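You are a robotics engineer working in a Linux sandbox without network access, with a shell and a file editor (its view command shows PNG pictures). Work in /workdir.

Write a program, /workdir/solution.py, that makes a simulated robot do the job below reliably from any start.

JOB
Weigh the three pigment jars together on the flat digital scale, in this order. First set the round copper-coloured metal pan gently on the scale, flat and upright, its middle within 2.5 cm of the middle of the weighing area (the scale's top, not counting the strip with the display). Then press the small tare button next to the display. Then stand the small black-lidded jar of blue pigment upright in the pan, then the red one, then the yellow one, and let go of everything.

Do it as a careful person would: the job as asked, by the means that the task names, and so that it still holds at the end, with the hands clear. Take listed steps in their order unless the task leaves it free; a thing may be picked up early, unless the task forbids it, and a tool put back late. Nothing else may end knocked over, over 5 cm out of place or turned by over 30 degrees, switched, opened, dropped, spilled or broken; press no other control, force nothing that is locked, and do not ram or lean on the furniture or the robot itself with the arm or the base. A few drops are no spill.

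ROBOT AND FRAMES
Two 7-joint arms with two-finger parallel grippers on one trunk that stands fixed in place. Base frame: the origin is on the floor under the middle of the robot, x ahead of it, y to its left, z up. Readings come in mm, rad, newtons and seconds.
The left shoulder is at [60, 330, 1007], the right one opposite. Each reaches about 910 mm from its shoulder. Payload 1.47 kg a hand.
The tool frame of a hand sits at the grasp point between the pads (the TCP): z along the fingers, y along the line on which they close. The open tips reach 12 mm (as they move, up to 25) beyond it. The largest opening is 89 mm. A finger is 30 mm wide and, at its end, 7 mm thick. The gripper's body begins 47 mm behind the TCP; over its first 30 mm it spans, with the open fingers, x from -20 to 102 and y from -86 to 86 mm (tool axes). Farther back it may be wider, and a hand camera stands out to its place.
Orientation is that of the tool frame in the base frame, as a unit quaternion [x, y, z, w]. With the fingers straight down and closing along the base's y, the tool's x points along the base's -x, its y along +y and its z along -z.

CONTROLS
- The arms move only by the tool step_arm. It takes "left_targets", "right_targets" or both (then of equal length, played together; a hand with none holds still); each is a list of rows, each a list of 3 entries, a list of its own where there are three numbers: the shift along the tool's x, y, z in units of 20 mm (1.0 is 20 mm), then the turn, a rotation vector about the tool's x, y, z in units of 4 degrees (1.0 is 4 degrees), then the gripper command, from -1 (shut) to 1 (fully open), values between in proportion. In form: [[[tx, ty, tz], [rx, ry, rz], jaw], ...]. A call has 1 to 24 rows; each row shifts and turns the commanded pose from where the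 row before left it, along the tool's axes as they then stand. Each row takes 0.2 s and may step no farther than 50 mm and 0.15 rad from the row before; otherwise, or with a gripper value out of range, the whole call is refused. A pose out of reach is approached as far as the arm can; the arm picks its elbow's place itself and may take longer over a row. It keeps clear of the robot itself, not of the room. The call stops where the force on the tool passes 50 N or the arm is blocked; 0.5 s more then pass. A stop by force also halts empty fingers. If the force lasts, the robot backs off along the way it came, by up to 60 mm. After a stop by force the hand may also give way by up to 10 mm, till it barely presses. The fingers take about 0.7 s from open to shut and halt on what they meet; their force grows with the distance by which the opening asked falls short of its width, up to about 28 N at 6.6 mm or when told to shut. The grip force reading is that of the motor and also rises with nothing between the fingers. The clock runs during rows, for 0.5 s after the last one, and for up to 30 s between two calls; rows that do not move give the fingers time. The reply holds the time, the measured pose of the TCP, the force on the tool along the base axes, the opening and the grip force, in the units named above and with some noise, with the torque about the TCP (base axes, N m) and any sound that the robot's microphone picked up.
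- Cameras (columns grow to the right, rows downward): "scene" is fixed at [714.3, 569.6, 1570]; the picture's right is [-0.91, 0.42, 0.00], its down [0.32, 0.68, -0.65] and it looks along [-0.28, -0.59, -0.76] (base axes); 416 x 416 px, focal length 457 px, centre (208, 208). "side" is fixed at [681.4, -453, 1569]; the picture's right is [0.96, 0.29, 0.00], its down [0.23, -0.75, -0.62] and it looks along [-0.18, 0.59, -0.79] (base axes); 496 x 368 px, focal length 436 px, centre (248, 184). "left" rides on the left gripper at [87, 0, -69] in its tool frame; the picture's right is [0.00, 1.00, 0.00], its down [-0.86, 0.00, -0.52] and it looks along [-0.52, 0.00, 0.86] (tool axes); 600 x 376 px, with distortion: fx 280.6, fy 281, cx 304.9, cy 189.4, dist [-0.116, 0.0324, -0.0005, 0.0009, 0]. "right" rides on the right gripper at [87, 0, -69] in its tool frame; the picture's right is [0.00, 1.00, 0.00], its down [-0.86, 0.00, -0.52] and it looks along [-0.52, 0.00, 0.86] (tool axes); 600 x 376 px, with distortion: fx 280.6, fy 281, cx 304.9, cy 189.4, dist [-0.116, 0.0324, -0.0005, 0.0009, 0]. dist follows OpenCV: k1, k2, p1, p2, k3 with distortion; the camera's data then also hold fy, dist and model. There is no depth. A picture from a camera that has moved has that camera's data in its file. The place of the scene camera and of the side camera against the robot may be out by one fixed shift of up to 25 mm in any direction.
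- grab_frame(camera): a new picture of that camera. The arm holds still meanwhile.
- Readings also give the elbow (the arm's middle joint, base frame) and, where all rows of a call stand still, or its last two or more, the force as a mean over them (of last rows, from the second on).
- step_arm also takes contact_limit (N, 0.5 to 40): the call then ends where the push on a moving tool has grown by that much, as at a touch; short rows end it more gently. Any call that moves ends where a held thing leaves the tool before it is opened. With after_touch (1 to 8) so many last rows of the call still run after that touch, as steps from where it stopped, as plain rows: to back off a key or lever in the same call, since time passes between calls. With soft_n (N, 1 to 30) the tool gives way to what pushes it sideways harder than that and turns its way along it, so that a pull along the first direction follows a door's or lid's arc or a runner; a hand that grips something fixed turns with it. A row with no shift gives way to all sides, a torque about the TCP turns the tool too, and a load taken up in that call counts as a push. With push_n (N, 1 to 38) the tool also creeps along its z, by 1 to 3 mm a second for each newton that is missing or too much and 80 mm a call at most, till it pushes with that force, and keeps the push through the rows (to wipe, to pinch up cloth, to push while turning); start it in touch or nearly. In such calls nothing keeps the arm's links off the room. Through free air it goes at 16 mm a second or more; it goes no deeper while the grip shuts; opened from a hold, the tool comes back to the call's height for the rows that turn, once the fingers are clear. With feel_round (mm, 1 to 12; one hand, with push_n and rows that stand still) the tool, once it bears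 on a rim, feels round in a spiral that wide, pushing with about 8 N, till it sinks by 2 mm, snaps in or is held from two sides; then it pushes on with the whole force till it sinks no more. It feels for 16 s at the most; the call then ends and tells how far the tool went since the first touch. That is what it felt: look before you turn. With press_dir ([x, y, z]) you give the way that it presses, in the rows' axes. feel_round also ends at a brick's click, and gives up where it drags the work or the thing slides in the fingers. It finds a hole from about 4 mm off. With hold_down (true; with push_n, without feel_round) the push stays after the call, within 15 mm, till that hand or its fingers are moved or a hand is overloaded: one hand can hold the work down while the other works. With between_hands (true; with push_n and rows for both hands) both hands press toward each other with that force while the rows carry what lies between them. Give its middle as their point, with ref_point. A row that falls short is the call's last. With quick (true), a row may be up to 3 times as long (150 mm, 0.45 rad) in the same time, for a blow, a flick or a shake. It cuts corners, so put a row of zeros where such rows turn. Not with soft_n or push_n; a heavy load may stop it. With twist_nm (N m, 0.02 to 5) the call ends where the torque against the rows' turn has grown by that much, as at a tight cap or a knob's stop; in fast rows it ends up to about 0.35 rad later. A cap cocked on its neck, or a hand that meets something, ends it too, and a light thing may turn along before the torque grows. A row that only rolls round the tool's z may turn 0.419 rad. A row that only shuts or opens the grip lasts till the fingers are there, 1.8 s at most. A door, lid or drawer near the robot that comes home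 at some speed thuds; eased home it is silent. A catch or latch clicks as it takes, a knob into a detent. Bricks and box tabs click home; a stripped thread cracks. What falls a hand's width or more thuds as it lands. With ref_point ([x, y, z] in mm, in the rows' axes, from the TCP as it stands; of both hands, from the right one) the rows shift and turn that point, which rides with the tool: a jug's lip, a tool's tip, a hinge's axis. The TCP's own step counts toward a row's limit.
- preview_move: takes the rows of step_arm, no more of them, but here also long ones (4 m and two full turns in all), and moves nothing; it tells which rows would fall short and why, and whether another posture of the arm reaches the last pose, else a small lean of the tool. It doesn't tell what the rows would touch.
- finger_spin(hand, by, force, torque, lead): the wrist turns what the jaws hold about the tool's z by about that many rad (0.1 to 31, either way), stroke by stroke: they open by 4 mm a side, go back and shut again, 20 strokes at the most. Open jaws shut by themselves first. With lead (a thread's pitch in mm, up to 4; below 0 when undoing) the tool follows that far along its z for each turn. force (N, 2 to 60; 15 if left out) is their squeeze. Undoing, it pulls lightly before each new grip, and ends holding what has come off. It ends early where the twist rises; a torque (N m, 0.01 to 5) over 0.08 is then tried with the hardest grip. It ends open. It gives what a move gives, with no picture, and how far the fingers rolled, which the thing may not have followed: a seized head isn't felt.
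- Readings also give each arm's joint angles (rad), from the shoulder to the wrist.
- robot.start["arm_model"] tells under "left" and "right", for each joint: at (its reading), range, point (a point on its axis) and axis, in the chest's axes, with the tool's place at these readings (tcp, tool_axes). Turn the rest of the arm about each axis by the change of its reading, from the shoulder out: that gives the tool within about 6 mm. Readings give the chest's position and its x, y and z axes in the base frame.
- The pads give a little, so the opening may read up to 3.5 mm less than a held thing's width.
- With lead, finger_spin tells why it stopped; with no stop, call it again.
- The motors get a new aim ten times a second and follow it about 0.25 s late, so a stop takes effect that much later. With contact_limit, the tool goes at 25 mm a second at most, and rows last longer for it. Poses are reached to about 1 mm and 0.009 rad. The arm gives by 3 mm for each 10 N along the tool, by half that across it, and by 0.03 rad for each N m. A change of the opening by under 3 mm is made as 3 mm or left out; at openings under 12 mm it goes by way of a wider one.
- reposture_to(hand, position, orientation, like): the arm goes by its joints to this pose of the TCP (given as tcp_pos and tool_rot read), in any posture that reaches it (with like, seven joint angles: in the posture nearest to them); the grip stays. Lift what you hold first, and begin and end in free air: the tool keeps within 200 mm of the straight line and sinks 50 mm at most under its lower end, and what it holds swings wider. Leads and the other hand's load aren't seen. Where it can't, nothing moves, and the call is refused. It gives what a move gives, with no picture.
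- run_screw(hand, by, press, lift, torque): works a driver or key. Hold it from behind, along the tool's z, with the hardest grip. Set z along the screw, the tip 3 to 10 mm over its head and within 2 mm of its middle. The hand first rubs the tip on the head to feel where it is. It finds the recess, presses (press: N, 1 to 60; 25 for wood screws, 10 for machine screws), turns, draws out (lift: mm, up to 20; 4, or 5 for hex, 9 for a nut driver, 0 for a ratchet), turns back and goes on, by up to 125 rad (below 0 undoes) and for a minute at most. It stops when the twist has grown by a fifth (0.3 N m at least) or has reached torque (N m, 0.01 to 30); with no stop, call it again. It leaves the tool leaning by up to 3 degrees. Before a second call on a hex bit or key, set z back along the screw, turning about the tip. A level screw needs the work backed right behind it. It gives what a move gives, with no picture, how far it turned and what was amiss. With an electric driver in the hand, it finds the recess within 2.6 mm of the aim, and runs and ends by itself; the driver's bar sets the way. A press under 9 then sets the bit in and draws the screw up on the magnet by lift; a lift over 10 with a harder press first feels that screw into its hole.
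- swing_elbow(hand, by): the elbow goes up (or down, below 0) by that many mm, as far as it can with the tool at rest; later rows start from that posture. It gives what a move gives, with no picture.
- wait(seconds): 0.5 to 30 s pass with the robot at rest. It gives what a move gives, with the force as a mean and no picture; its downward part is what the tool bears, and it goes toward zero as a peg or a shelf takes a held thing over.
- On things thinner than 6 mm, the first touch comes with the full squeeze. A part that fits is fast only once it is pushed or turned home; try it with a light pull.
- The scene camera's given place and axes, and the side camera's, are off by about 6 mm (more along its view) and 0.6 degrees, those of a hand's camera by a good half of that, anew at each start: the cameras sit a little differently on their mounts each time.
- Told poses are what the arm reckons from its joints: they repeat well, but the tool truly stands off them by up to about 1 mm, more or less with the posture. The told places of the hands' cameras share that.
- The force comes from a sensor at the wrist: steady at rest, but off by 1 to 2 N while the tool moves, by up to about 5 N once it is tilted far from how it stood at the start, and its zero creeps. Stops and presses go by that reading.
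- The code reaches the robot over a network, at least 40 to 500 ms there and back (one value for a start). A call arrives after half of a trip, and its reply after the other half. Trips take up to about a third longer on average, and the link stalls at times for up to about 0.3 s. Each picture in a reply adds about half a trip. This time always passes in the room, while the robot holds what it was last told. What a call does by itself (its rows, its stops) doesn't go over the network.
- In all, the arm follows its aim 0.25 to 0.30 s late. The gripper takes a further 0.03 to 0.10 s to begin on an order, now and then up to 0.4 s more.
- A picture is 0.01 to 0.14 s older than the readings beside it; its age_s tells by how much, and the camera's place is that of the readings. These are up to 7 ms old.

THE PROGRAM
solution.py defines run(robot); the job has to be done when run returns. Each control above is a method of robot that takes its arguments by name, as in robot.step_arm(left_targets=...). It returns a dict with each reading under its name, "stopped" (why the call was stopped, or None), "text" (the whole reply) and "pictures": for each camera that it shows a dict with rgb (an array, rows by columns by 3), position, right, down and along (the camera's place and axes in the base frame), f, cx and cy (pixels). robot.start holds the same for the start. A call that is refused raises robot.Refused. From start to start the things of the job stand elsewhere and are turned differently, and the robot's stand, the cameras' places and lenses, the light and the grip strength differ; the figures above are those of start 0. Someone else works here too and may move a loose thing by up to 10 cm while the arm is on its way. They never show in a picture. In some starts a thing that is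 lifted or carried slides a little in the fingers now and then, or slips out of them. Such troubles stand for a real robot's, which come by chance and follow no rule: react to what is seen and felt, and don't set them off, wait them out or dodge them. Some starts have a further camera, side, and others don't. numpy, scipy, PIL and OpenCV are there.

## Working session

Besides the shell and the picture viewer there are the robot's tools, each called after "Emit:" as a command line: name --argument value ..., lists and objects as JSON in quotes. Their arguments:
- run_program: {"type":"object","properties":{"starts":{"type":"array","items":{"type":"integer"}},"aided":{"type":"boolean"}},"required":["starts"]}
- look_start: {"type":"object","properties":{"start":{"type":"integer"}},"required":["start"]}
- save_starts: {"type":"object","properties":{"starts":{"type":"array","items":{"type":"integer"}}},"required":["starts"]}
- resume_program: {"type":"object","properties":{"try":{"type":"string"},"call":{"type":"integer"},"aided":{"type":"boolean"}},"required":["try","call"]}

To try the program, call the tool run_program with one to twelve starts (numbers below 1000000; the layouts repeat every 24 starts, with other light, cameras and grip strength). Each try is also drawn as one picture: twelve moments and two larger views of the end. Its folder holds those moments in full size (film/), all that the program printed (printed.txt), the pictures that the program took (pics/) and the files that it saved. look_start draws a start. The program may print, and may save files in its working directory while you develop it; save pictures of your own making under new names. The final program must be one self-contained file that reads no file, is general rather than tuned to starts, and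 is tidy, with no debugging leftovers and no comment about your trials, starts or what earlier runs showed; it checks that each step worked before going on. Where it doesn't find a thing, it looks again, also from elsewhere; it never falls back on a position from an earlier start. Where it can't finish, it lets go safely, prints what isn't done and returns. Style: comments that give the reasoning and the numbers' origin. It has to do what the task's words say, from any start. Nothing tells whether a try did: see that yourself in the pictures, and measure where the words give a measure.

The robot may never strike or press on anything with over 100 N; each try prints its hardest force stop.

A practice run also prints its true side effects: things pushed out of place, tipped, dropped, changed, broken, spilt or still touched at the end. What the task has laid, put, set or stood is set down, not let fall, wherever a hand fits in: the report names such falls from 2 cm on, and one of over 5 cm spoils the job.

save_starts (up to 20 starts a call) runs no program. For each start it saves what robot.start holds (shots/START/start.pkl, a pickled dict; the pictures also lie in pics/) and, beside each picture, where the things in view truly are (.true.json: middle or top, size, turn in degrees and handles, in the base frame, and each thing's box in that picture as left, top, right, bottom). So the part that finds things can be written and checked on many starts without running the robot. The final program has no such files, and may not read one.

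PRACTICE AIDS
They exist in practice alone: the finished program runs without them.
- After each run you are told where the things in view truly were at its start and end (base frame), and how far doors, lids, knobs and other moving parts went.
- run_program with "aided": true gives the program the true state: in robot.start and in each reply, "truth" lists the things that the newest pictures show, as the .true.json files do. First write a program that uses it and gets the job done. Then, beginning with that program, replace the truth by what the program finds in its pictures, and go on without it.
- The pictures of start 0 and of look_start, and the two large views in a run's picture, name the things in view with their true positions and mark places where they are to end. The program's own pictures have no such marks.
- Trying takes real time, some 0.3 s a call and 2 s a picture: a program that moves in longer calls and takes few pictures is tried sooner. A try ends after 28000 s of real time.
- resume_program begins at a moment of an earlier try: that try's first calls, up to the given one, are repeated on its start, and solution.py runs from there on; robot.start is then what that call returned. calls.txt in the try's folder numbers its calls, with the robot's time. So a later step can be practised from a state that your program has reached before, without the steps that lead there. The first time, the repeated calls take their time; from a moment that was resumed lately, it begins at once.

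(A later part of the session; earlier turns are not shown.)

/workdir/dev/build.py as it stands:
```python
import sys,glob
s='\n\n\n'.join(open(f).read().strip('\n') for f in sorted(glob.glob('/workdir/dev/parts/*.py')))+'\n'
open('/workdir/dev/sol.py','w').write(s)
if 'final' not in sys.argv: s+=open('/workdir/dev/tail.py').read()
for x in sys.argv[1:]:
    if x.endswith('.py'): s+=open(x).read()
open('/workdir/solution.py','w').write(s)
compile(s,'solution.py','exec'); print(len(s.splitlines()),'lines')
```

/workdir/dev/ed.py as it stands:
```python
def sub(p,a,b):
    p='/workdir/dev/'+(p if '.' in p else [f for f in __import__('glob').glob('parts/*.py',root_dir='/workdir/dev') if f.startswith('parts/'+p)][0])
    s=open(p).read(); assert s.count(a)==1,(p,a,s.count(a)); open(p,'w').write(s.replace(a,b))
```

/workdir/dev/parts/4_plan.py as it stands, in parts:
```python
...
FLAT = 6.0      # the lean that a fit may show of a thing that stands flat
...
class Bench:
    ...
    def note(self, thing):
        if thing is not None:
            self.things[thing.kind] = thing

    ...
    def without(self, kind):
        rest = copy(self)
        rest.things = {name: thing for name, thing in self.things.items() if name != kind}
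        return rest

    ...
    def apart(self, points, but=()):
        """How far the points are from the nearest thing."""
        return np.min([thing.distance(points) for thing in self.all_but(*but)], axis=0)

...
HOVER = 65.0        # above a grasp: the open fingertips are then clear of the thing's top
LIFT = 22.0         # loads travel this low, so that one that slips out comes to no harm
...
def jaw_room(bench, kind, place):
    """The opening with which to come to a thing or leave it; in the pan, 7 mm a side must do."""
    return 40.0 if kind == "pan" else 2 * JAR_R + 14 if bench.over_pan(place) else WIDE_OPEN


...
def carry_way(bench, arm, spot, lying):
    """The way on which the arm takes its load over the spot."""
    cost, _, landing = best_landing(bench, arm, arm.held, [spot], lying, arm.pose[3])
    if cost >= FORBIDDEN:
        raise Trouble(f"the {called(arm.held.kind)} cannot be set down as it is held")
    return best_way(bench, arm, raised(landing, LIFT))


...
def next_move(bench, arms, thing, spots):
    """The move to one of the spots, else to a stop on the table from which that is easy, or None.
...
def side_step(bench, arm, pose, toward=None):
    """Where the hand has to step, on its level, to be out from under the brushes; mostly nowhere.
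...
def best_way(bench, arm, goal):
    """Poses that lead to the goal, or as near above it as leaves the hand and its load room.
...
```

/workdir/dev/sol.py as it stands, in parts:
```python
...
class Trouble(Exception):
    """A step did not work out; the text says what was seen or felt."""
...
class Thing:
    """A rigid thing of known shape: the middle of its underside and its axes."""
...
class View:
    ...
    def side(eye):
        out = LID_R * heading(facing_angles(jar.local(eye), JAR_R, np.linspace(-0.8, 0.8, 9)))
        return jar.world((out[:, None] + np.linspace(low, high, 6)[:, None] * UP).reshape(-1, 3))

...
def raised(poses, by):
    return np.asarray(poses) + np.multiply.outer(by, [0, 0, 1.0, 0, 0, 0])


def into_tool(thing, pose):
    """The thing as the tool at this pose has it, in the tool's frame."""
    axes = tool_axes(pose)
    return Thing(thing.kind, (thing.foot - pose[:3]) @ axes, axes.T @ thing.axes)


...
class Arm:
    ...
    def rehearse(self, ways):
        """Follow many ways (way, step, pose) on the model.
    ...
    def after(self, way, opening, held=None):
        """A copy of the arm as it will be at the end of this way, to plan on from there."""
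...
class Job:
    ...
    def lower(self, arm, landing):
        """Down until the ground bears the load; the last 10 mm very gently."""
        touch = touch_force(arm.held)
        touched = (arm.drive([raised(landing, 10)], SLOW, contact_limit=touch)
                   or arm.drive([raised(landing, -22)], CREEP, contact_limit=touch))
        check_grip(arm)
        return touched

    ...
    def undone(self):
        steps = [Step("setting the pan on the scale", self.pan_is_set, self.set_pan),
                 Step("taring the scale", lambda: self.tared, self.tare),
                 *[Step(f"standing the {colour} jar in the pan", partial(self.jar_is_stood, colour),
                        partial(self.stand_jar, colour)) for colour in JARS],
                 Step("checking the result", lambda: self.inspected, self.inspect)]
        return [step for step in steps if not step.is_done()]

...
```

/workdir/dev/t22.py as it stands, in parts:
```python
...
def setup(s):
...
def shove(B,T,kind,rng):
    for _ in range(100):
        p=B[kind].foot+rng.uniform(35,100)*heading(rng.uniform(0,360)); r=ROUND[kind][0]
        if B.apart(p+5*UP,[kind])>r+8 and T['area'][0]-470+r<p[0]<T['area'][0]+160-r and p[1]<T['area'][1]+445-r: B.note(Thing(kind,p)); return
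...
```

View /workdir/runs/020_start115/film.png

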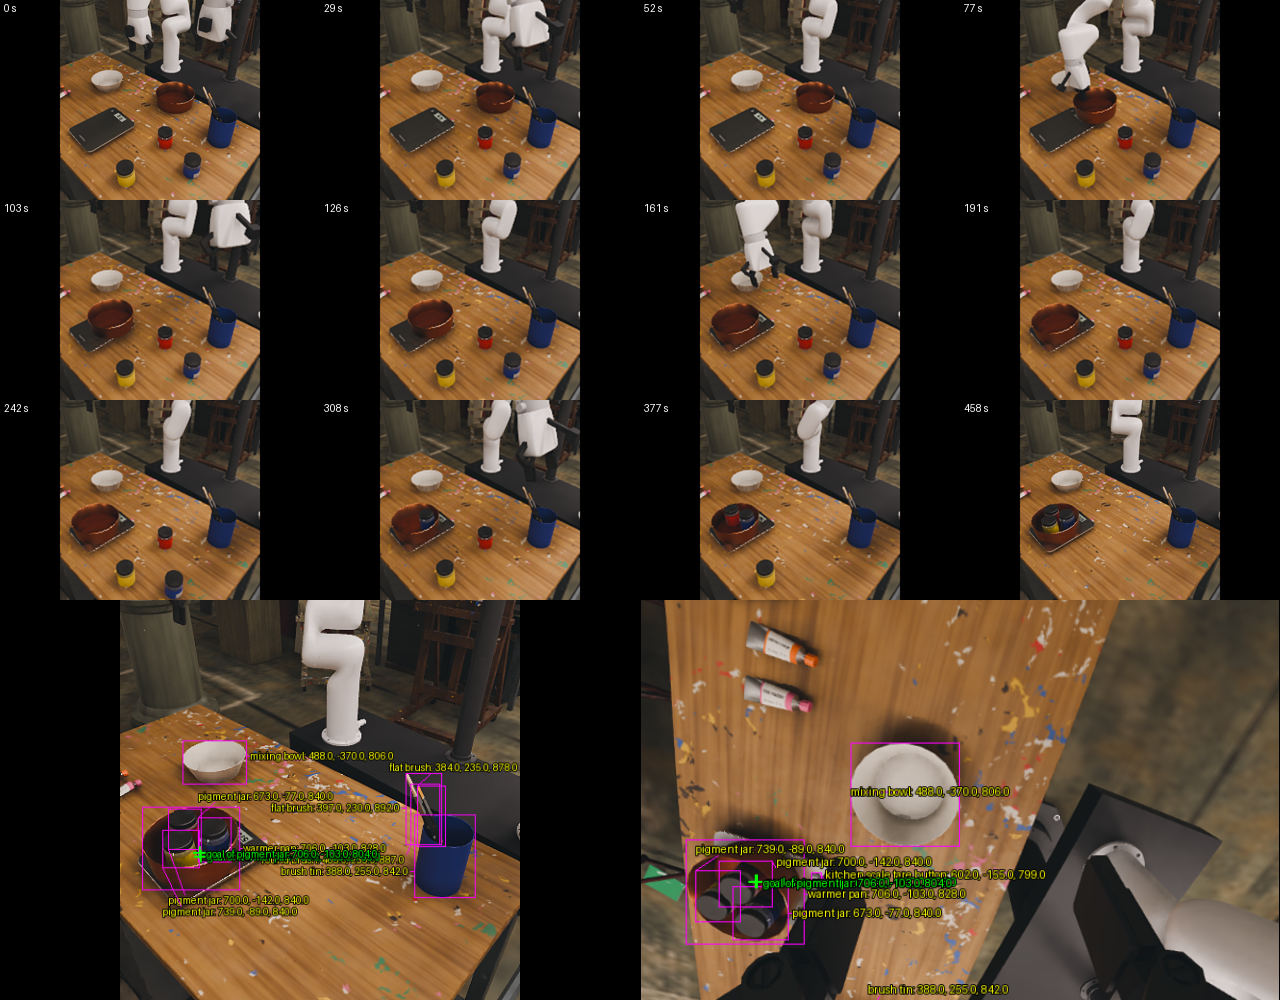

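```bash
cd /workdir/dev; cat > stats.py <<'E'
import sys,re,glob,numpy as np
np.set_printoptions(suppress=True,precision=2,linewidth=200)
R=[];E=[];F={};S=[]
for d in sorted(sum([glob.glob('/workdir/runs/'+a) for a in sys.argv[1:]],[])):
    for l in open(d+'/log.txt'):
        if m:=re.match(r' WAY n(\d+) strain (\S+) armroom (\S+)',l): R.append((float(m[3]),int(m[1]),float(m[2]),d[-3:]))
        if m:=re.match(r' ELBOW err (\S+) z \S+ dz (\S+)',l): E.append((float(m[1]),float(m[2]),d[-3:]))
        if m:=re.match(r' FIT (\w+) (n\d) #(\d+) sup (\S+)',l): F.setdefault(('jar' if m[1] in('blue','red','yellow') else m[1])+m[2],[]).append((float(m[4]),d[-3:],m[3]))
        if 'sound' in l.lower() or 'SIDE' in l: S.append(d[-3:]+' '+re.sub(r' +',' ',l.strip())[-110:])
print('armroom',len(R),sorted(R)[:8]); print('longest',sorted(R,key=lambda r:-r[1])[:6]); print('strain',sorted(R,key=lambda r:-r[2])[:5]); print('elbow',sorted(E)[-6:])
for k,v in F.items(): print(k,len(v),sorted(v)[:10])
print('\n'.join(S))
E
python3 stats.py '020*'
```

```text
armroom 204 [(9.0, 60, 0.11, '115'), (28.0, 22, 0.04, '118'), (31.0, 18, 0.11, '115'), (31.0, 24, 0.15, '117'), (34.0, 16, 0.0, '115'), (35.0, 14, 0.01, '120'), (35.0, 20, 0.0, '122'), (44.0, 17, 0.0, '112')]
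longest [(9.0, 60, 0.11, '115'), (105.0, 31, 0.0, '115'), (301.0, 25, 0.0, '112'), (288.0, 25, 0.0, '113'), (302.0, 25, 0.03, '113'), (303.0, 25, 0.0, '114')]
strain [(119.0, 16, 0.61, '123'), (46.0, 23, 0.59, '114'), (45.0, 17, 0.5, '117'), (72.0, 15, 0.49, '120'), (116.0, 16, 0.47, '119')]
elbow [(7.0, -1.0, '120'), (9.0, -4.0, '120'), (10.0, -2.0, '119'), (12.0, -3.0, '113'), (12.0, 10.0, '118'), (13.0, -4.0, '115')]
pann2 113 [(0.11, '122', '27'), (0.14, '120', '27'), (0.18, '119', '27'), (0.56, '123', '29'), (0.57, '114', '84'), (0.58, '120', '128'), (0.59, '121', '97'), (0.61, '123', '179'), (0.62, '112', '156'), (0.62, '114', '121')]
pann4 12 [(0.75, '113', '51'), (0.76, '122', '73'), (0.9, '114', '51'), (0.93, '117', '52'), (0.94, '121', '50'), (0.94, '123', '49'), (0.95, '112', '50'), (0.95, '119', '73'), (0.96, '116', '46'), (1.0, '115', '85')]
scalen3 36 [(0.84, '113', '60'), (0.85, '113', '148'), (0.86, '114', '62'), (0.87, '113', '69'), (0.89, '112', '166'), (0.89, '112', '59'), (0.89, '114', '131'), (0.89, '114', '71'), (0.89, '121', '59'), (0.89, '121', '68')]
jarn2 168 [(0.03, '115', '109'), (0.09, '112', '88'), (0.12, '123', '127'), (0.58, '114', '74'), (0.59, '123', '72'), (0.6, '123', '109'), (0.64, '112', '85'), (0.64, '123', '154'), (0.64, '123', '173'), (0.65, '114', '114')]
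112 SIDE [504. 182.4 852.5 99.9 10.1 0.1] [ 25.7 -30.7]
114 SIDE [365.1 208.2 828.6 30. 20. 0. ] [-60.6 -35. ]
114 SIDE [365.4 206.9 849.9 30.1 20. -0.5] [ 78. -44.9]
117 SIDE [ 408.2 -103.3 842.7 -0. 0.2 8. ] [ 26. -15.]
118 SIDE [382.5 -93. 851. -0.3 9.9 -0.1] [ -0.1 -20. ]
118 SIDE [526.7 113.8 829.6 20. 0. 0. ] [9.4 3.4]
118 SIDE [525.8 112.3 851.4 19.7 -0.2 0.2] [ 10.1 -28.2]
119 SIDE [408.4 -71.9 850.1 -29.9 0.2 0.1] [ 17.3 -10. ]
120 SIDE [545.6 304.3 852. -10.1 -29.9 0. ] [ 17. -47.]
122 SIDE [492.8 152.2 852.2 59.8 -0.1 -0.2] [ 8.6 -5. ]
```

```bash
cd /workdir/dev; python3 - <<'E'
from ed import sub
sub('4','''    costs = (extra + tight + np.abs(poses[:, 4]) / 60
''','''    costs = (extra + tight + np.abs(poses[:, 4]) / 60 + 0.5 * (poses[:, 4] < -FLAT)
''')
E
python3 build.py; cat > t23.py <<'E'
# each jar is shoved at random just before it is taken: is there a plan?
from t22 import *
def one(a):
    s,seed=a; rng=np.random.default_rng(s+100*seed); J,B,T=setup(s); o=[]; t=time.time()
    B.note(Thing('pan',T['area'])); J.set_down.add('pan'); J.tared=J.inspected=True; done=set()
    def adv(kind,spots):
        if kind not in done: done.add(kind); shove(B,T,kind,rng)
        m=next_move(B,J.arms,B[kind],spots)
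        if not m: raise Trouble(f'NONE {kind} {B[kind].foot} tin {B[kind].foot-B.clutter[0].foot} apart {B.apart(B[kind].middle,[kind])-28:.0f}')
        op=jaw_room(B,kind,m.thing.middle); rd=m.arm.after([m.arm.pose],op); en=side_step(B,rd,m.grasp); w=[*best_way(B,rd,raised(en,HOVER)),en]
        ld=m.arm.after([*w,m.grasp,raised(m.grasp,LIFT)],op,into_tool(m.thing,m.grasp)); B2=B.without(kind); c=np.array(carry_way(B2,ld,m.spot,m.lying))
        room=min(B.room(a.rehearse(np.array([x])).links).min()-55 for a,x in((rd,w),(ld,c)))
        z=c[:,2].max()-m.grasp[2]; turn=abs(c[-1,3]-m.grasp[3])
        if room<20 or z>150 or turn>180 or m.cost>4: o.append(f'{kind[0]}{"" if m.spot[2]>790 else "*"} {m.arm.side[0]} c{m.cost:.1f} t{m.grasp[4]:.0f} room{room:.0f} z{z:.0f} turn{turn:.0f}')
        B.note(Thing(kind,m.spot)); J.set_down.add(kind)
    J.advance=adv
    try:
        for _ in range(9):
            if J.undone(): J.undone()[0].do()
    except Trouble as e: o.append(str(e))
    return f'{s}/{seed}: '+' | '.join(o) if o else ''
with Pool(2) as P: print('\n'.join(x for x in P.map(one,[(s,k) for k in map(int,sys.argv[1:]) for s in range(24)],1) if x))
E
time python3 t23.py 0 1
```

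```text
1724 lines
6/0: r r c1.2 t0 room19 z136 turn0 | y r c5.9 t-40 room64 z134 turn140
7/0: y l c1.4 t10 room53 z154 turn90
9/0: y r c1.2 t10 room121 z154 turn20
13/0: y l c1.7 t20 room64 z153 turn10
16/0: b r c5.0 t-40 room89 z134 turn30
17/0: y r c1.9 t30 room72 z153 turn20
18/0: y l c1.6 t20 room52 z153 turn0
19/0: y r c2.3 t30 room75 z154 turn40
22/0: b r c4.7 t-40 room76 z134 turn10 | y r c1.3 t0 room15 z134 turn0
6/1: y r c1.5 t10 room30 z154 turn80
7/1: y l c2.3 t20 room51 z154 turn90
9/1: y r c1.0 t10 room130 z154 turn0
13/1: y l c1.7 t20 room57 z153 turn10
14/1: y r c1.3 t10 room51 z154 turn70
19/1: y* l c2.5 t30 room7 z70 turn30
22/1: NONE blue [423. -14. 780.] tin [ 23. -79.   0.] apart 9
real	3m11.181s
user	6m13.390s
sys	0m2.823s
```

```bash
cd /workdir/dev; ls; wc -l parts/*; cat build.py; cat parts/1_things.py
```

```text
a.png
b.png
bench.py
build.py
cal0.py
cal005.pkl
col.pkl
common.py
disp.pkl
ed.py
explib.py
kin.py
lay.py
m_left0.png
m_left1.png
m_right0.png
m_right1.png
m_scene0.png
m_scene1.png
mont.py
parts
parts_010
parts_016
rec.py
res.py
sab1.py
sab2.py
shape.py
show.py
sol.py
stats.py
surv.py
t1.py
t10.py
t11.py
t12.py
t13.py
t14.py
t15.py
t16.py
t17.py
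t18.py
t19.py
t2.py
t20.py
t21.py
t22.py
t23.py
t3.py
t4.py
t5.py
t6.py
t7.py
t8.py
t9.py
tail.py
  186 parts/1_things.py
  477 parts/2_vision.py
  282 parts/3_arm.py
  347 parts/4_plan.py
  330 parts/5_job.py
 1622 total
import sys,glob
s='\n\n\n'.join(open(f).read().strip('\n') for f in sorted(glob.glob('/workdir/dev/parts/*.py')))+'\n'
open('/workdir/dev/sol.py','w').write(s)
if 'final' not in sys.argv: s+=open('/workdir/dev/tail.py').read()
for x in sys.argv[1:]:
    if x.endswith('.py'): s+=open(x).read()
open('/workdir/solution.py','w').write(s)
compile(s,'solution.py','exec'); print(len(s.splitlines()),'lines')
"""Weigh three pigment jars: pan onto the scale, tare, then the blue, red and yellow jar.

Only the hand cameras are used: they come close, and they can be calibrated on the spot.
Every place, the table's height too, is measured anew in each run; only the things' shapes
are known beforehand. Lengths are in mm, angles in degrees, forces in N, in the base frame.
"""
from collections import Counter, namedtuple
from contextlib import suppress
from copy import copy
from functools import partial
from itertools import combinations, product

import cv2
import numpy as np
from scipy.ndimage import gaussian_filter1d, maximum_filter
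from scipy.optimize import least_squares, linear_sum_assignment
from scipy.spatial.transform import Rotation

UP = np.array([0.0, 0.0, 1.0])

# ---------------------------------------------------------------------------------------
# The things. Outer sizes are the items' own; the details are read off rectified close-ups.
# ---------------------------------------------------------------------------------------
JARS = ("blue", "red", "yellow")        # in the order that the job asks for
JAR_R, JAR_H = 28.0, 72.0
LID_R, LID_FOOT = 26.4, 60.0            # the lid's radius and the height of its lower edge
SHOULDER, PIGMENT_TOP = 50.0, 42.0      # heights of the glass's full width and of the powder
PAN_R, PAN_H = 90.0, 60.0
PAN_FLOOR = 6.0                         # height of the inner floor
PAN_INNER_R = 84.0                      # the wall tapers; this is at the fingertips' depth
SCALE_HALF = np.array([110.0, 85.0])    # its x runs from the display to the far end
SCALE_H, SCALE_CORNER = 18.0, 18.0
WEIGHING_MIDDLE = np.array([18.0, 0.0, SCALE_H])
DISPLAY, DISPLAY_HALF = np.array([-86.0, 0.0, SCALE_H]), np.array([12.3, 30.2])
BUTTON, BUTTON_R = np.array([-86.0, -55.0, SCALE_H + 2.0]), 8.0
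TIN_R, TIN_H = 45.0, 125.0
BRUSH_LEAN = 30.0                       # a brush that lies across the tin leans this much
ROUND = {"pan": (PAN_R, PAN_H), "bowl": (80.0, 51.0), "tin": (TIN_R, TIN_H),
         "brush": (16.0, 120.0),        # the part above the tin, stout enough for a bunch
         **{colour: (JAR_R, JAR_H) for colour in JARS}}


class Trouble(Exception):
    """A step did not work out; the text says what was seen or felt."""


def heading(angle):
    """Level unit vector(s) at this angle from the x axis."""
    a = np.radians(angle)
    return np.stack([np.cos(a), np.sin(a), np.zeros_like(a)], -1)


def bearing(vector):
    return np.degrees(np.arctan2(vector[..., 1], vector[..., 0]))


def level_length(vector):
    return np.hypot(vector[..., 0], vector[..., 1])


def wrap(angle):
    return (angle + 180.0) % 360.0 - 180.0


def ramp(value, low, high):
    """0 up to low, 1 from high on, and straight in between."""
    return np.clip((value - low) / (high - low), 0.0, 1.0)


def turned(yaw, pitch=0.0):
    return Rotation.from_euler("ZY", [yaw, pitch], degrees=True).as_matrix()


def corner_distance(a, b):
    """Signed distance to a solid, from the signed distances to two of its square faces."""
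    return np.hypot(np.maximum(a, 0), np.maximum(b, 0)) + np.minimum(np.maximum(a, b), 0)


class Thing:
    """A rigid thing of known shape: the middle of its underside and its axes."""

    def __init__(self, kind, foot, axes=None):
        self.kind = kind
        self.foot = np.array(foot, float)
        self.axes = np.eye(3) if axes is None else axes

    def world(self, points):
        return self.foot + np.asarray(points) @ self.axes.T

    def local(self, points):
        return (points - self.foot) @ self.axes

    @property
    def height(self):
        return SCALE_H if self.kind == "scale" else ROUND[self.kind][1]

    @property
    def middle(self):
        return self.world(UP * self.height / 2)

    @property
    def lean(self):
        return np.degrees(np.arccos(np.clip(self.axes[2, 2], -1, 1)))

    def moved(self, step):
        """Shifted by step[:3] and turned about its middle by the rotation vector step[3:]."""
        axes = Rotation.from_rotvec(step[3:], degrees=True).as_matrix() @ self.axes
        return Thing(self.kind, self.middle + step[:3] - axes[:, 2] * self.height / 2, axes)

    def distance(self, points):
        """From the points to its surface, below zero inside."""
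        p = self.local(points)
        above = np.abs(p[..., 2] - self.height / 2) - self.height / 2
        if self.kind == "scale":
            beside = np.abs(p[..., :2]) - SCALE_HALF
            return corner_distance(corner_distance(beside[..., 0], beside[..., 1]), above)
        radius = level_length(p)
        beside = radius - ROUND[self.kind][0]
        if self.kind == "pan":
            wall = corner_distance(np.maximum(beside, PAN_INNER_R - radius), above)
            return np.minimum(wall, corner_distance(beside, p[..., 2] - PAN_FLOOR))
        return corner_distance(beside, above)

    def edges(self, eye):
        """Points and directions (own axes) along the edges that show from the eye."""
        if self.kind == "scale":
            parts = [rectangle(UP * SCALE_H, SCALE_HALF - 1, SCALE_CORNER, 16),
                     rectangle(DISPLAY, DISPLAY_HALF, 2, 10),
                     circle(BUTTON, BUTTON_R, np.arange(0, 360, 30))]
        elif self.kind in JARS:
            parts = jar_edges(self.local(eye))
        else:   # The rims are thin and many-sided; they show 1 mm inside the outer size.
            parts = [circle(UP * self.height, ROUND[self.kind][0] - 1, np.arange(0, 360, 2.5))]
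        if self.kind == "tin":
            parts += flanks(self.local(eye), TIN_R, np.linspace(5, TIN_H, 25))
        return tuple(np.vstack(part) for part in zip(*parts))


def circle(middle, radius, angles):
    return middle + radius * heading(angles), heading(angles + 90.0)


def rectangle(middle, half, corner, count):
    """Points and directions along a level rectangle's sides, leaving out the corners."""
    points, directions = [], []
    for side in range(4):
        out, along = heading(90.0 * side), heading(90.0 * side + 90)
        steps = np.linspace(-1, 1, count)[:, None] * (half[1 - side % 2] - corner)
        points.append(middle + out * half[side % 2] + steps * along)
        directions.append(np.tile(along, (count, 1)))
    return np.vstack(points), np.vstack(directions)


def facing_angles(eye, radius, shares):
    """Angles round a cylinder on the side that faces the eye; shares of +-1 are its outline."""
    if level_length(eye) < 1.3 * radius:        # seen end on, the side is too thin to use
        return np.zeros(0)
    return bearing(eye) + np.degrees(np.arccos(radius / level_length(eye))) * np.asarray(shares)


def flanks(eye, radius, heights):
    """The two straight edges of a cylinder's outline."""
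    return [(radius * out + heights[:, None] * UP, np.tile(UP, (len(heights), 1)))
            for out in heading(facing_angles(eye, radius, [-1, 1]))]


def jar_edges(eye):
    """The lid's top and the glass's foot are rounded off, so they show 0.7 mm smaller."""
    whole, near = np.arange(0, 360, 8), facing_angles(eye, JAR_R, np.linspace(-0.9, 0.9, 9))
    return [circle(UP * (JAR_H - 0.5), LID_R - 0.7, whole if eye[2] > JAR_H else near),
            circle(UP * LID_FOOT, LID_R, near),
            circle(UP * 2.5, JAR_R - 0.7, whole if eye[2] < 0 else near),
            *flanks(eye, LID_R, np.linspace(LID_FOOT + 1, JAR_H - 2, 3)),
            *flanks(eye, JAR_R, np.linspace(6, SHOULDER - 4, 7))]


def unhidden(points, eye, others):
    """Whether the eye sees each point past the other things; steps are under a wall's width."""
    towards = (eye - points) / np.linalg.norm(eye - points, axis=-1, keepdims=True)
    line = points[..., None, :] + np.arange(3.0, 130.0, 5.0)[:, None] * towards[..., None, :]
    free = np.ones(points.shape[:-1], bool)
    for other in others:
        free &= other.distance(line).min(axis=-1) > 0
    return free
```

```bash
cd /workdir/dev; cat parts/2_vision.py
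```

```text
# ---------------------------------------------------------------------------------------
# Pictures
# ---------------------------------------------------------------------------------------
CAMERA_PLACE = np.array([87.0, 0.0, -69.0])     # in the tool frame, from the robot's data
CAMERA_AXES = np.array([[0, 1, 0], [-0.855, 0, -0.518], [-0.518, 0, 0.855]]).T
# A finger's thickness by distance from its tip: 7 mm is given, the rest is from pictures.
FINGER_PROFILE = ((0, 7), (17, 7), (19, 13), (36, 14), (46, 24), (60, 34), (80, 42))
FINGER_HALF_WIDTH = 15.0


def tip_reach(opening):
    """How far the tips stand beyond the TCP: they swing on an arc from 25 (shut) to 12 mm."""
    return np.interp(opening, [30, 56, 70, 89], [25, 22, 19, 12])


class Camera:
    """What is learnt about a hand camera in this run."""

    def __init__(self):
        self.mount = np.zeros(6)    # shift and rotation vector (rad) off its told place
        self.gain = np.ones(3)      # makes grey things grey and the table's green value 110
        self.warmth = 0.7           # the wood's log(red/blue) then


class View:
    """One picture of a hand camera, with the means to look up places in it."""

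    def __init__(self, picture, camera, opening):
        self.camera = camera
        self.rgb = np.asarray(picture["rgb"], np.float32)
        self.told_place = np.asarray(picture["position"], float)
        self.told_axes = np.array([picture[k] for k in ("right", "down", "along")], float).T
        self.focal = np.array([picture["f"], picture.get("fy", picture["f"])])
        self.centre = np.array([picture["cx"], picture["cy"]])
        self.dist = np.asarray(picture.get("dist", np.zeros(5)), float)
        self.clear = self.beside_fingers(opening)
        self.layers = None

    @property
    def eye(self):
        return self.told_place + self.told_axes @ self.camera.mount[:3]

    @property
    def axes(self):
        return self.told_axes @ cv2.Rodrigues(self.camera.mount[3:])[0]

    def through_lens(self, points):
        """Pixels of points given in the camera's axes; those behind it land far outside."""
        depth = np.maximum(points[..., 2], 1e-3)
        x, y = np.clip(points[..., 0] / depth, -4, 4), np.clip(points[..., 1] / depth, -4, 4)
        k1, k2, p1, p2, k3 = self.dist
        r2 = x * x + y * y
        radial = 1 + r2 * (k1 + r2 * (k2 + r2 * k3))
        bent = np.stack([x * radial + 2 * p1 * x * y + p2 * (r2 + 2 * x * x),
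                         y * radial + 2 * p2 * x * y + p1 * (r2 + 2 * y * y)], -1)
        return bent * self.focal + self.centre

    def project(self, points):
        return self.through_lens((points - self.eye) @ self.axes)

    def rays(self, pixels):
        """Directions, in the camera's axes, in which these pixels look."""
        bent = (np.reshape(pixels, (-1, 1, 2)) - self.centre) / self.focal
        flat = cv2.undistortPointsIter(bent, np.eye(3), self.dist, None, None, (3, 30, 1e-6))
        return np.c_[flat[:, 0], np.ones(len(flat))]

    def at_height(self, directions, z):
        """Where lines of sight (base axes) meet the level z."""
        eye = self.eye
        return eye + directions * (z - eye[2]) / np.minimum(directions[..., 2:], -1e-3)

    def beside_fingers(self, opening):
        """1 where the hand's own fingers leave the view free, allowing for the mount's error."""
        mask = np.ones(self.rgb.shape[:2], np.float32)
        slack, width = 3.0, FINGER_HALF_WIDTH + 4
        for side, piece in product((-1, 1), zip(FINGER_PROFILE, FINGER_PROFILE[1:])):
            corners = np.array([[x, side * (opening / 2 + y), tip_reach(opening) + slack - back]
                                for back, thick in piece
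                                for x in (-width, width) for y in (-slack, thick + 2 * slack)])
            pixels = self.through_lens((corners - CAMERA_PLACE) @ CAMERA_AXES)
            cv2.fillConvexPoly(mask, cv2.convexHull(pixels.astype(np.int32)), 0)
        return mask

    def layer(self, name):
        """How much (0 to 1) each pixel looks like a material, or "tone" for finding edges.

        Log ratios of the channels hardly change with shade. In pictures of these things,
        (red/green, green/blue) lies near (0, 0) for lids, scale and bowl, between (0.2, 0.25)
        and (0.4, 0.85) for the wood, to the red side of that for copper, beyond 0.7 in the
        first for red pigment, and over 1 or under -0.2 in the second for yellow and blue.
        """
        if self.layers is None:
            log = np.log(cv2.GaussianBlur(self.rgb, (0, 0), 0.8) * np.float32(self.camera.gain) + 8)
            u, v = log[..., 0] - log[..., 1], log[..., 1] - log[..., 2]
            redness = u - 0.35 * v
            blue = ramp(0.5 * u - v, 0.15, 0.3) * (1 - ramp(u, 0.25, 0.4))
            copper = ramp(redness, 0.2, 0.3) * (1 - blue)
            yellow = ramp(v - 1.5 * u, 0.35, 0.6) * ramp(u, -0.05, 0.05)
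            warm = ramp((u + v) / self.camera.warmth, 0.35, 0.65)
            grey = (1 - warm) * (1 - blue) * (1 - copper)
            self.layers = {"blue": blue, "yellow": yellow, "red": ramp(redness, 0.45, 0.7),
                           "copper": copper, "grey": grey,
                           "white": grey * ramp(log[..., 1], np.log(90), np.log(130)),
                           "wood": warm * (1 - copper) * (1 - yellow),
                           "tone": np.dstack([log.mean(2), u, 0.7 * v])}
        return self.layers[name]

    def sample(self, name, points):
        """A material's share at these points, and whether (1 or 0) each is in view."""
        pixels = self.project(points)
        seen = pick(self.clear, pixels) > 0.99
        return pick(self.layer(name), pixels) * seen, seen.astype(np.float32)


def pick(image, pixels):
    """The image's values at these (column, row) places, zero outside it."""
    if pixels.size == 0:
        return np.zeros(pixels.shape[:-1] + image.shape[2:], np.float32)
    grid = np.float32(pixels).reshape(len(pixels), -1, 2)
    return cv2.remap(image, grid, None, cv2.INTER_LINEAR).reshape(pixels.shape[:-1] + image.shape[2:])


def matched_marks(views):
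    """For each pair of views, the rays to the paint spots and grain that both of them show."""
    sift = cv2.SIFT_create(1000, contrastThreshold=0.015, enable_precise_upscale=True)
    marks = []
    for view in views:
        grey = view.rgb @ np.float32([0.1, 0.4, 0.5])      # paint stands out from wood in blue
        grey = np.uint8(np.clip(grey * 100 / max(np.median(grey), 1), 0, 255))
        points, looks = sift.detectAndCompute(grey, np.uint8(view.clear))
        if len(points) > 1:
            marks.append((view, view.rays([p.pt for p in points]), looks))
    pairs = []
    for (one, rays, looks), (other, other_rays, other_looks) in combinations(marks, 2):
        matches = np.array([(best.queryIdx, best.trainIdx)
                            for best, second in cv2.BFMatcher().knnMatch(looks, other_looks, 2)
                            if best.distance < 0.8 * second.distance])     # Lowe's ratio test
        if len(matches):
            pairs.append((one, rays[matches[:, 0]], other, other_rays[matches[:, 1]]))
    return pairs


def calibrate(views):
    """Find the cameras' mounts and colour casts; return the table's height and marks on it.

    A mark on the table must land on the same spot from every view. As the hands turn and
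    tilt between the views, that settles both the mounts and the height.
    """
    pairs = matched_marks(views)
    if not pairs:
        raise Trouble("the pictures show no table")
    cameras = list(dict.fromkeys(view.camera for view in views))
    usual = np.array([3, 3, 5, 0.005, 0.005, 0.005])       # the mounts' stated errors

    def landings(z):
        return np.hstack([[one.at_height(rays @ one.axes.T, z),
                           other.at_height(other_rays @ other.axes.T, z)]
                          for one, rays, other, other_rays in pairs])

    def misses(z):
        return np.subtract(*landings(z))[:, :2]

    def residuals(guess, kept):
        for camera, mount in zip(cameras, guess[1:].reshape(-1, 6)):
            camera.mount = mount * usual
        return np.r_[misses(guess[0])[kept].ravel(), 2 * guess[1:]]

    lowest = min(view.eye[2] for view in views)
    height = max(np.arange(lowest - 700, lowest - 100, 4),
                 key=lambda z: np.sum(level_length(misses(z)) < 12))
    guess = np.r_[height, np.zeros(6 * len(cameras))]
    for gate in (20, 5, 2.5):       # from what the told mounts allow to two or three pixels
        kept = level_length(misses(guess[0])) < gate
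        if kept.sum() < 60:
            raise Trouble("too few marks on the table agree between the pictures")
        guess = least_squares(residuals, guess, loss="soft_l1", args=(kept,)).x
        residuals(guess, kept)
    marks = landings(guess[0])[0][kept]
    for camera in cameras:
        balance_colours(camera, [view for view in views if view.camera is camera], marks)
    return guess[0], marks


def balance_colours(camera, views, marks):
    """Among the marks most is wood. Of the cooler tints, the scale's grey is the commonest.

    In log(red/blue), grey lies 0.5 to 0.9 under the wood, and the blue tin further down."""
    low, high = np.percentile(marks, [2, 98], axis=0)
    points = np.random.default_rng(0).uniform(low, high, (20000, 3))
    colours = np.vstack([pick(view.rgb, pixels)[pick(view.clear, pixels) > 0.99]
                         for view in views for pixels in [view.project(points)]]) + 4
    warmth = np.log(colours[:, 0] / colours[:, 2])
    bands = [np.abs(np.median(warmth) - warmth - cooler) < 0.06 for cooler in np.arange(0.5, 1, 0.02)]
    greys = colours[max(bands, key=np.sum)]
    camera.gain = np.median(greys[:, 1:2] / greys, axis=0) * 114 / np.median(colours[:, 1])
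    camera.warmth = np.median(warmth) + np.log(camera.gain[0] / camera.gain[2])


# ---------------------------------------------------------------------------------------
# Finding things: roughly by their colours on a map, then exactly by their edges
# ---------------------------------------------------------------------------------------
CELL = 3.0      # of the maps, which cover all that the arms can reach ahead of the robot
MAP = np.stack(np.meshgrid(np.arange(120, 1000, CELL), np.arange(-850, 850, CELL), [0.0],
                           indexing="ij"), -1)[:, :, 0]


def material_map(views, material, z):
    """A material's mean share at level z. What lies at that level is sharp, the rest smeared."""
    share, seen = np.sum([view.sample(material, MAP + z * UP) for view in views], axis=0)
    return share / (seen + 0.1)


def on_map(places):
    """The (column, row) of places on a map."""
    return (places - MAP[0, 0])[..., 1::-1] / CELL


def table_top(views, height, marks):
    """A map that is 1 among the marks on the wood. Colour alone won't do: the floor is brown too."""
    cells = on_map(marks)
    cells = cells[pick(material_map(views, "wood", height), cells) > 0.6]
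    return cv2.fillConvexPoly(np.zeros(MAP.shape[:2], np.float32), cv2.convexHull(np.int32(cells)), 1)


def patch_contrast(shares, distance, band, depth=np.inf):
    """Mean share inside an outline, to this depth, less that in a band around it, all over the map.

    distance gives the signed distance of points from the outline."""
    steps = np.arange(-55, 56) * CELL       # room for the scale, the largest thing
    apart = distance(np.stack(np.meshgrid(steps, steps, [0.0], indexing="ij"), -1)[:, :, 0])
    inside, around = (apart < -1) & (apart > -1 - depth), (apart > 2) & (apart < 2 + band)
    return cv2.filter2D(shares, -1, inside / inside.sum() - around / around.sum())


def peaks(scores, least, count, apart=15.0):
    """The best local maxima over the map, at least so far apart, as places at height 0."""
    found = np.argwhere((scores >= least) & (scores == maximum_filter(scores, 2 * int(apart / CELL) + 1)))
    return [MAP[i, j] for i, j in sorted(found, key=lambda at: -scores[tuple(at)])[:count]]


def discs(shares, radius, least, count=1, where=1.0, depth=np.inf):
    contrast = patch_contrast(shares, lambda p: level_length(p) - radius, 12, depth)
    return peaks(where * contrast, least, count)


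PROFILE = np.arange(-30, 30.1, 0.5)     # pixels across an edge that are searched


def edge_profiles(view, thing, steps, others):
    """Across each visible edge: the picture's edge strength, and the pixels moved per step."""
    points, directions = thing.edges(view.eye)
    pixels = view.project(thing.world(points))
    along = view.project(thing.world(points + 0.5 * directions)) - pixels
    across = along[:, ::-1] * [1, -1] / (np.linalg.norm(along, axis=1, keepdims=True) + 1e-9)
    shifts = np.stack([np.sum((view.project(thing.moved(0.05 * step).world(points)) - pixels)
                              * across, axis=1) / 0.05 for step in steps], axis=1)
    line = pixels[:, None] + PROFILE[:, None] * across[:, None]
    before, after = line - across[:, None], line + across[:, None]
    usable = pick(view.clear, before) * pick(view.clear, after) > 0.99
    step = np.linalg.norm(pick(view.layer("tone"), after) - pick(view.layer("tone"), before), axis=2)
    strength = usable * step / (step + 0.2)     # levels off, so no single glare decides
    shown = usable[:, len(PROFILE) // 2] & unhidden(thing.world(points), view.eye, others)
    return strength[shown], shifts[shown]


def climb(score, count, rounds=7, tries=300):
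    """Cross-entropy search for the best `count` numbers, each expected within about +-1."""
    random = np.random.default_rng(0)
    best, spread = np.zeros(count), np.eye(count)
    for done in range(rounds):
        trials = random.multivariate_normal(best, spread, tries)
        trials[0] = best
        elite = trials[np.argsort(-score(trials, 0.55 ** done))[:tries // 8]]
        best, spread = elite.mean(axis=0), 0.8 * np.cov(elite.T) + 0.2 * spread
    return best


def fit_edges(views, thing, steps, others=()):
    """Move a thing onto the pictures' edges; return it and the share of its edges that show.

    Each row of steps (as for Thing.moved) is a way in which the thing may well be off."""
    support = 0.0
    for window in (None, 4.0, 2.5, 2.0):        # a wide search, then ever nearer edges (pixels)
        strength, shifts = (np.vstack(part) for part in
                            zip(*[edge_profiles(view, thing, steps, others) for view in views]))
        if len(strength) < 15:
            return thing, 0.0
        if window is None:
            amounts = strongest_overlay(strength, shifts)
        else:
            amounts, support = nearest_overlay(strength, shifts, window)
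        thing = thing.moved(amounts @ steps)
    return thing, support


def strongest_overlay(strength, shifts):
    """The amounts of each step that gather most edge strength, searched from blurred to sharp."""
    def score(trials, width):
        blurred = gaussian_filter1d(strength, 1 + 0.6 * width * np.linalg.norm(shifts, axis=1).mean())
        at = np.rint((trials @ shifts.T - PROFILE[0]) / (PROFILE[1] - PROFILE[0])).astype(int)
        return blurred[np.arange(len(shifts)), np.clip(at, 0, len(PROFILE) - 1)].mean(axis=1)

    return climb(score, shifts.shape[1])


def nearest_overlay(strength, shifts, window):
    """Robust least squares onto the strongest edge within the window, and the share that agrees."""
    near = strength * (np.abs(PROFILE) <= window)
    top = near.max(axis=1)
    crest = np.maximum(near - 0.9 * top[:, None], 0) + 1e-9
    offsets = crest @ PROFILE / crest.sum(axis=1)
    real = ramp(top, 0.25, 0.45)        # wood grain and noise stay under about 0.35
    amounts = np.zeros(shifts.shape[1])
    for tolerance in (window, window / 2, 1.0):
        weighted = shifts.T * real / (1 + ((offsets - shifts @ amounts) / tolerance) ** 2)
        amounts = np.linalg.solve(weighted @ shifts + 2 * np.eye(len(amounts)), weighted @ offsets)
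    return amounts, np.mean(real * (np.abs(offsets - shifts @ amounts) < 1.75))


def freedoms(x=0.0, y=0.0, z=0.0, about_x=0.0, about_y=0.0, about_z=0.0, axes=np.eye(3)):
    """Steps for fit_edges: so far along and about each of these axes."""
    sizes = np.array([x, y, z, about_x, about_y, about_z])
    return (np.kron(np.eye(2), axes.T) * sizes[:, None])[sizes > 0]


def best_fit(fits, least):
    thing, support = max(fits, key=lambda fit: fit[1], default=(None, 0.0))
    return thing if support > least else None


def find_scale(views, table, where, pans, earlier):
    """A grey rectangle; what the pan hides may well be grey too.

    The bowl is grey as well, and the outline is the same both ways round: the edges decide.
    The pan can hide those that tell the ends apart, so once seen, it counts as turned little."""
    grey = material_map(views, "grey", table + SCALE_H)
    for pan in pans:
        grey[level_length(MAP - pan.foot) < PAN_R + 10] = 0.7
    yaws, ends, guesses = np.arange(-90, 90, 10), (0, 180), []
    if earlier:
        yaws, ends, guesses = bearing(earlier.axes[:, 0]) + np.arange(-40, 41, 10), (0,), [earlier]
    scores = [patch_contrast(grey, lambda p, yaw=yaw: (np.abs(p @ turned(yaw))[..., :2]
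                                                      - SCALE_HALF).max(axis=-1), 15)
              for yaw in yaws]
    best_yaws = np.float32(yaws[np.argmax(scores, axis=0)])
    guesses += [Thing("scale", place + table * UP, turned(pick(best_yaws, on_map(place[None]))[0] + end))
                for place in peaks(where * np.max(scores, axis=0), 0.3, 4, apart=60) for end in ends]
    return best_fit([fit_edges(views, guess, freedoms(5, 5, about_z=4), pans) for guess in guesses], 0.55)


def find_bowl(views, table, where, scale):
    radius, height = ROUND["bowl"]
    white = material_map(views, "white", table + height)
    white[scale.distance(MAP + table * UP) <= 0] = 0        # its steel can glare white
    return [Thing("bowl", place + table * UP) for place in discs(white, radius - 2, 0.35, 1, where)]


def find_tin(views, table):
    """It is blue; its inside is too dark for that, so it also counts that no wood shows through it."""
    blue = cv2.blur(material_map(views, "blue", table + 10), (25, 25))
    solid = 1 - np.max([material_map(views, "wood", table + h) for h in (5, 60, 120)], axis=0)
    shape = patch_contrast(solid ** 2, lambda p: level_length(p) - TIN_R, 12)
    return [fit_edges(views, Thing("tin", place + table * UP), freedoms(8, 8))[0]
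            for place in peaks(shape * ramp(blue, 0.1, 0.3), 0.2, 1)]


def find_brushes(views, tin, wood, others):
    """A brush leans out of the tin in each direction in which the bare table behind is hidden."""
    brushes = []
    for yaw in np.arange(0.0, 360.0, 10.0):
        brush = Thing("brush", tin.world((TIN_R - 6) * heading(yaw) + TIN_H * UP), turned(yaw, BRUSH_LEAN))
        points = brush.world(np.linspace(20, 90, 15)[:, None] * UP)
        shown = expected = 0.0
        for view in views:
            behind = view.at_height(points - view.eye, tin.foot[2])
            line = np.linspace(points, behind, 40)
            bare = np.all([pick(wood, on_map(behind)) > 0.5,
                           *[other.distance(line).min(axis=0) > 3 for other in others]], axis=0)
            share, seen = view.sample("wood", points)
            shown, expected = shown + share @ bare, expected + seen @ bare
        if shown <= 0.75 * expected:    # holds too where no view can tell
            brushes.append(brush)
    return brushes


def find_pan(views, table):
    """Its rim is a copper ring, whatever is in it; it may stand on the table, the scale or both."""
    fits = [fit_edges(views, Thing("pan", place + z * UP), freedoms(5, 5, 6, 4, 4))
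            for z in (table, table + SCALE_H)
            for place in discs(material_map(views, "copper", z + PAN_H), PAN_R, 0.1, 2, depth=12)]
    return best_fit(fits, 0.55)


def lid_share(views, jar, others):
    """How much of the lid's top looks grey."""
    points = jar.world(np.vstack([r * heading(np.arange(0, 360, 30)) for r in (10, 20)]) + JAR_H * UP)
    return mean_share(views, "grey", lambda eye: points, others)


def side_share(views, jar, material, low, high, others):
    """How much of the jar's side between these heights looks like the material."""
    def side(eye):
        out = LID_R * heading(facing_angles(jar.local(eye), JAR_R, np.linspace(-0.8, 0.8, 9)))
        return jar.world((out[:, None] + np.linspace(low, high, 6)[:, None] * UP).reshape(-1, 3))

    return mean_share(views, material, side, others)


def pigment_share(views, jar, colour, others):
    """The label covers up to about half of it, and from above the glass mirrors the table."""
    return side_share(views, jar, colour, 5, PIGMENT_TOP - 2, others)


def is_plausible(views, jar, others):
    """It is not inside another thing, nor end for end, with pigment showing in the lid's place."""
    return (all(other.distance(jar.middle) > JAR_R - 8 for other in others)
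            and all(side_share(views, jar, colour, LID_FOOT + 2, JAR_H - 2, others) < 0.2 for colour in JARS))


def mean_share(views, material, points_for, others):
    total = count = 0.0
    for view in views:
        points = points_for(view.eye)
        free = unhidden(points, view.eye, others)
        share, seen = view.sample(material, points)
        total, count = total + share @ free, count + seen @ free
    return total / (count + 1)


def find_standing_jars(views, levels, where, others):
    """All upright jars, whatever their colour, on any of these levels.

    A lid is grey from every view; cubing the share dims what is so only from some."""
    fits = [fit_edges(views, Thing(JARS[0], place + z * UP), freedoms(4, 4, 1), others) for z in levels
            for place in discs(material_map(views, "grey", z + JAR_H) ** 3, LID_R, 0.15, 10, where)]
    jars = []
    for jar, support in sorted(fits, key=lambda fit: -fit[1]):
        if (support > 0.65 and lid_share(views, jar, others) > 0.6 and is_plausible(views, jar, others)
                and all(level_length(jar.foot - other.foot) > JAR_R for other in jars)):
            jars.append(jar)
    return jars


def find_fallen_jar(views, colour, levels, where, others):
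    """A jar that leans, lies or stands on its lid: each is tried on each spot of its colour."""
    core = PIGMENT_TOP / 2 * UP
    attitudes = ((45, 8, freedoms(5, 5, 4, 10, 10, 10)), (90, 12, freedoms(7, 7, 1, about_z=12)),
                 (180, 1, freedoms(7, 7, 1)))
    fits = []
    for z, (lean, directions, steps) in product(levels, attitudes):
        z -= min((np.array([[JAR_R, 0, 0], [LID_R, 0, JAR_H]]) - core) @ turned(0, lean)[2])
        for place, yaw in product(discs(material_map(views, colour, z), JAR_R, 0.1, 3, where),
                                  np.linspace(0, 360, directions, endpoint=False)):
            axes = turned(yaw, lean)
            guess = Thing(colour, place + z * UP - axes @ core, axes)
            fits.append(fit_edges(views, guess, steps, others))
    # A fallen jar shows over 0.85 of its edges; the best of so many wrong guesses up to 0.7.
    return best_fit([(jar, support) for jar, support in fits
                     if support > 0.72 and pigment_share(views, jar, colour, others) > 0.15
                     and is_plausible(views, jar, others)], 0)


def digit_count(view, scale):
    """How many digits the display shows, or None where it cannot be made out."""
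    step = 0.5
    down, across = (np.arange(-half + 3, half - 3, step) for half in DISPLAY_HALF)
    points = np.stack(np.meshgrid(down, across, [0.0], indexing="ij"), -1)[:, :, 0]
    pixels = view.project(scale.world(DISPLAY + points))
    light = cv2.GaussianBlur(pick(view.rgb, pixels).mean(axis=2), (0, 0), 1) + 1
    paper = cv2.morphologyEx(light, cv2.MORPH_CLOSE, np.ones((21, 21)))    # wider than a digit
    ink = (1 - light / paper).max(axis=0)
    # Strokes take about 0.8 of the light, less in a glare; the picture's grain takes up to 0.15.
    if pick(view.clear, pixels).min() < 0.99 or ink.max() < 0.4:
        return None
    width = step * np.ptp(np.flatnonzero(ink > 0.22))
    return round((width - 18.5) / 10.3)     # "0 g" is 29 mm wide, "900 g" 49.5 mm
```

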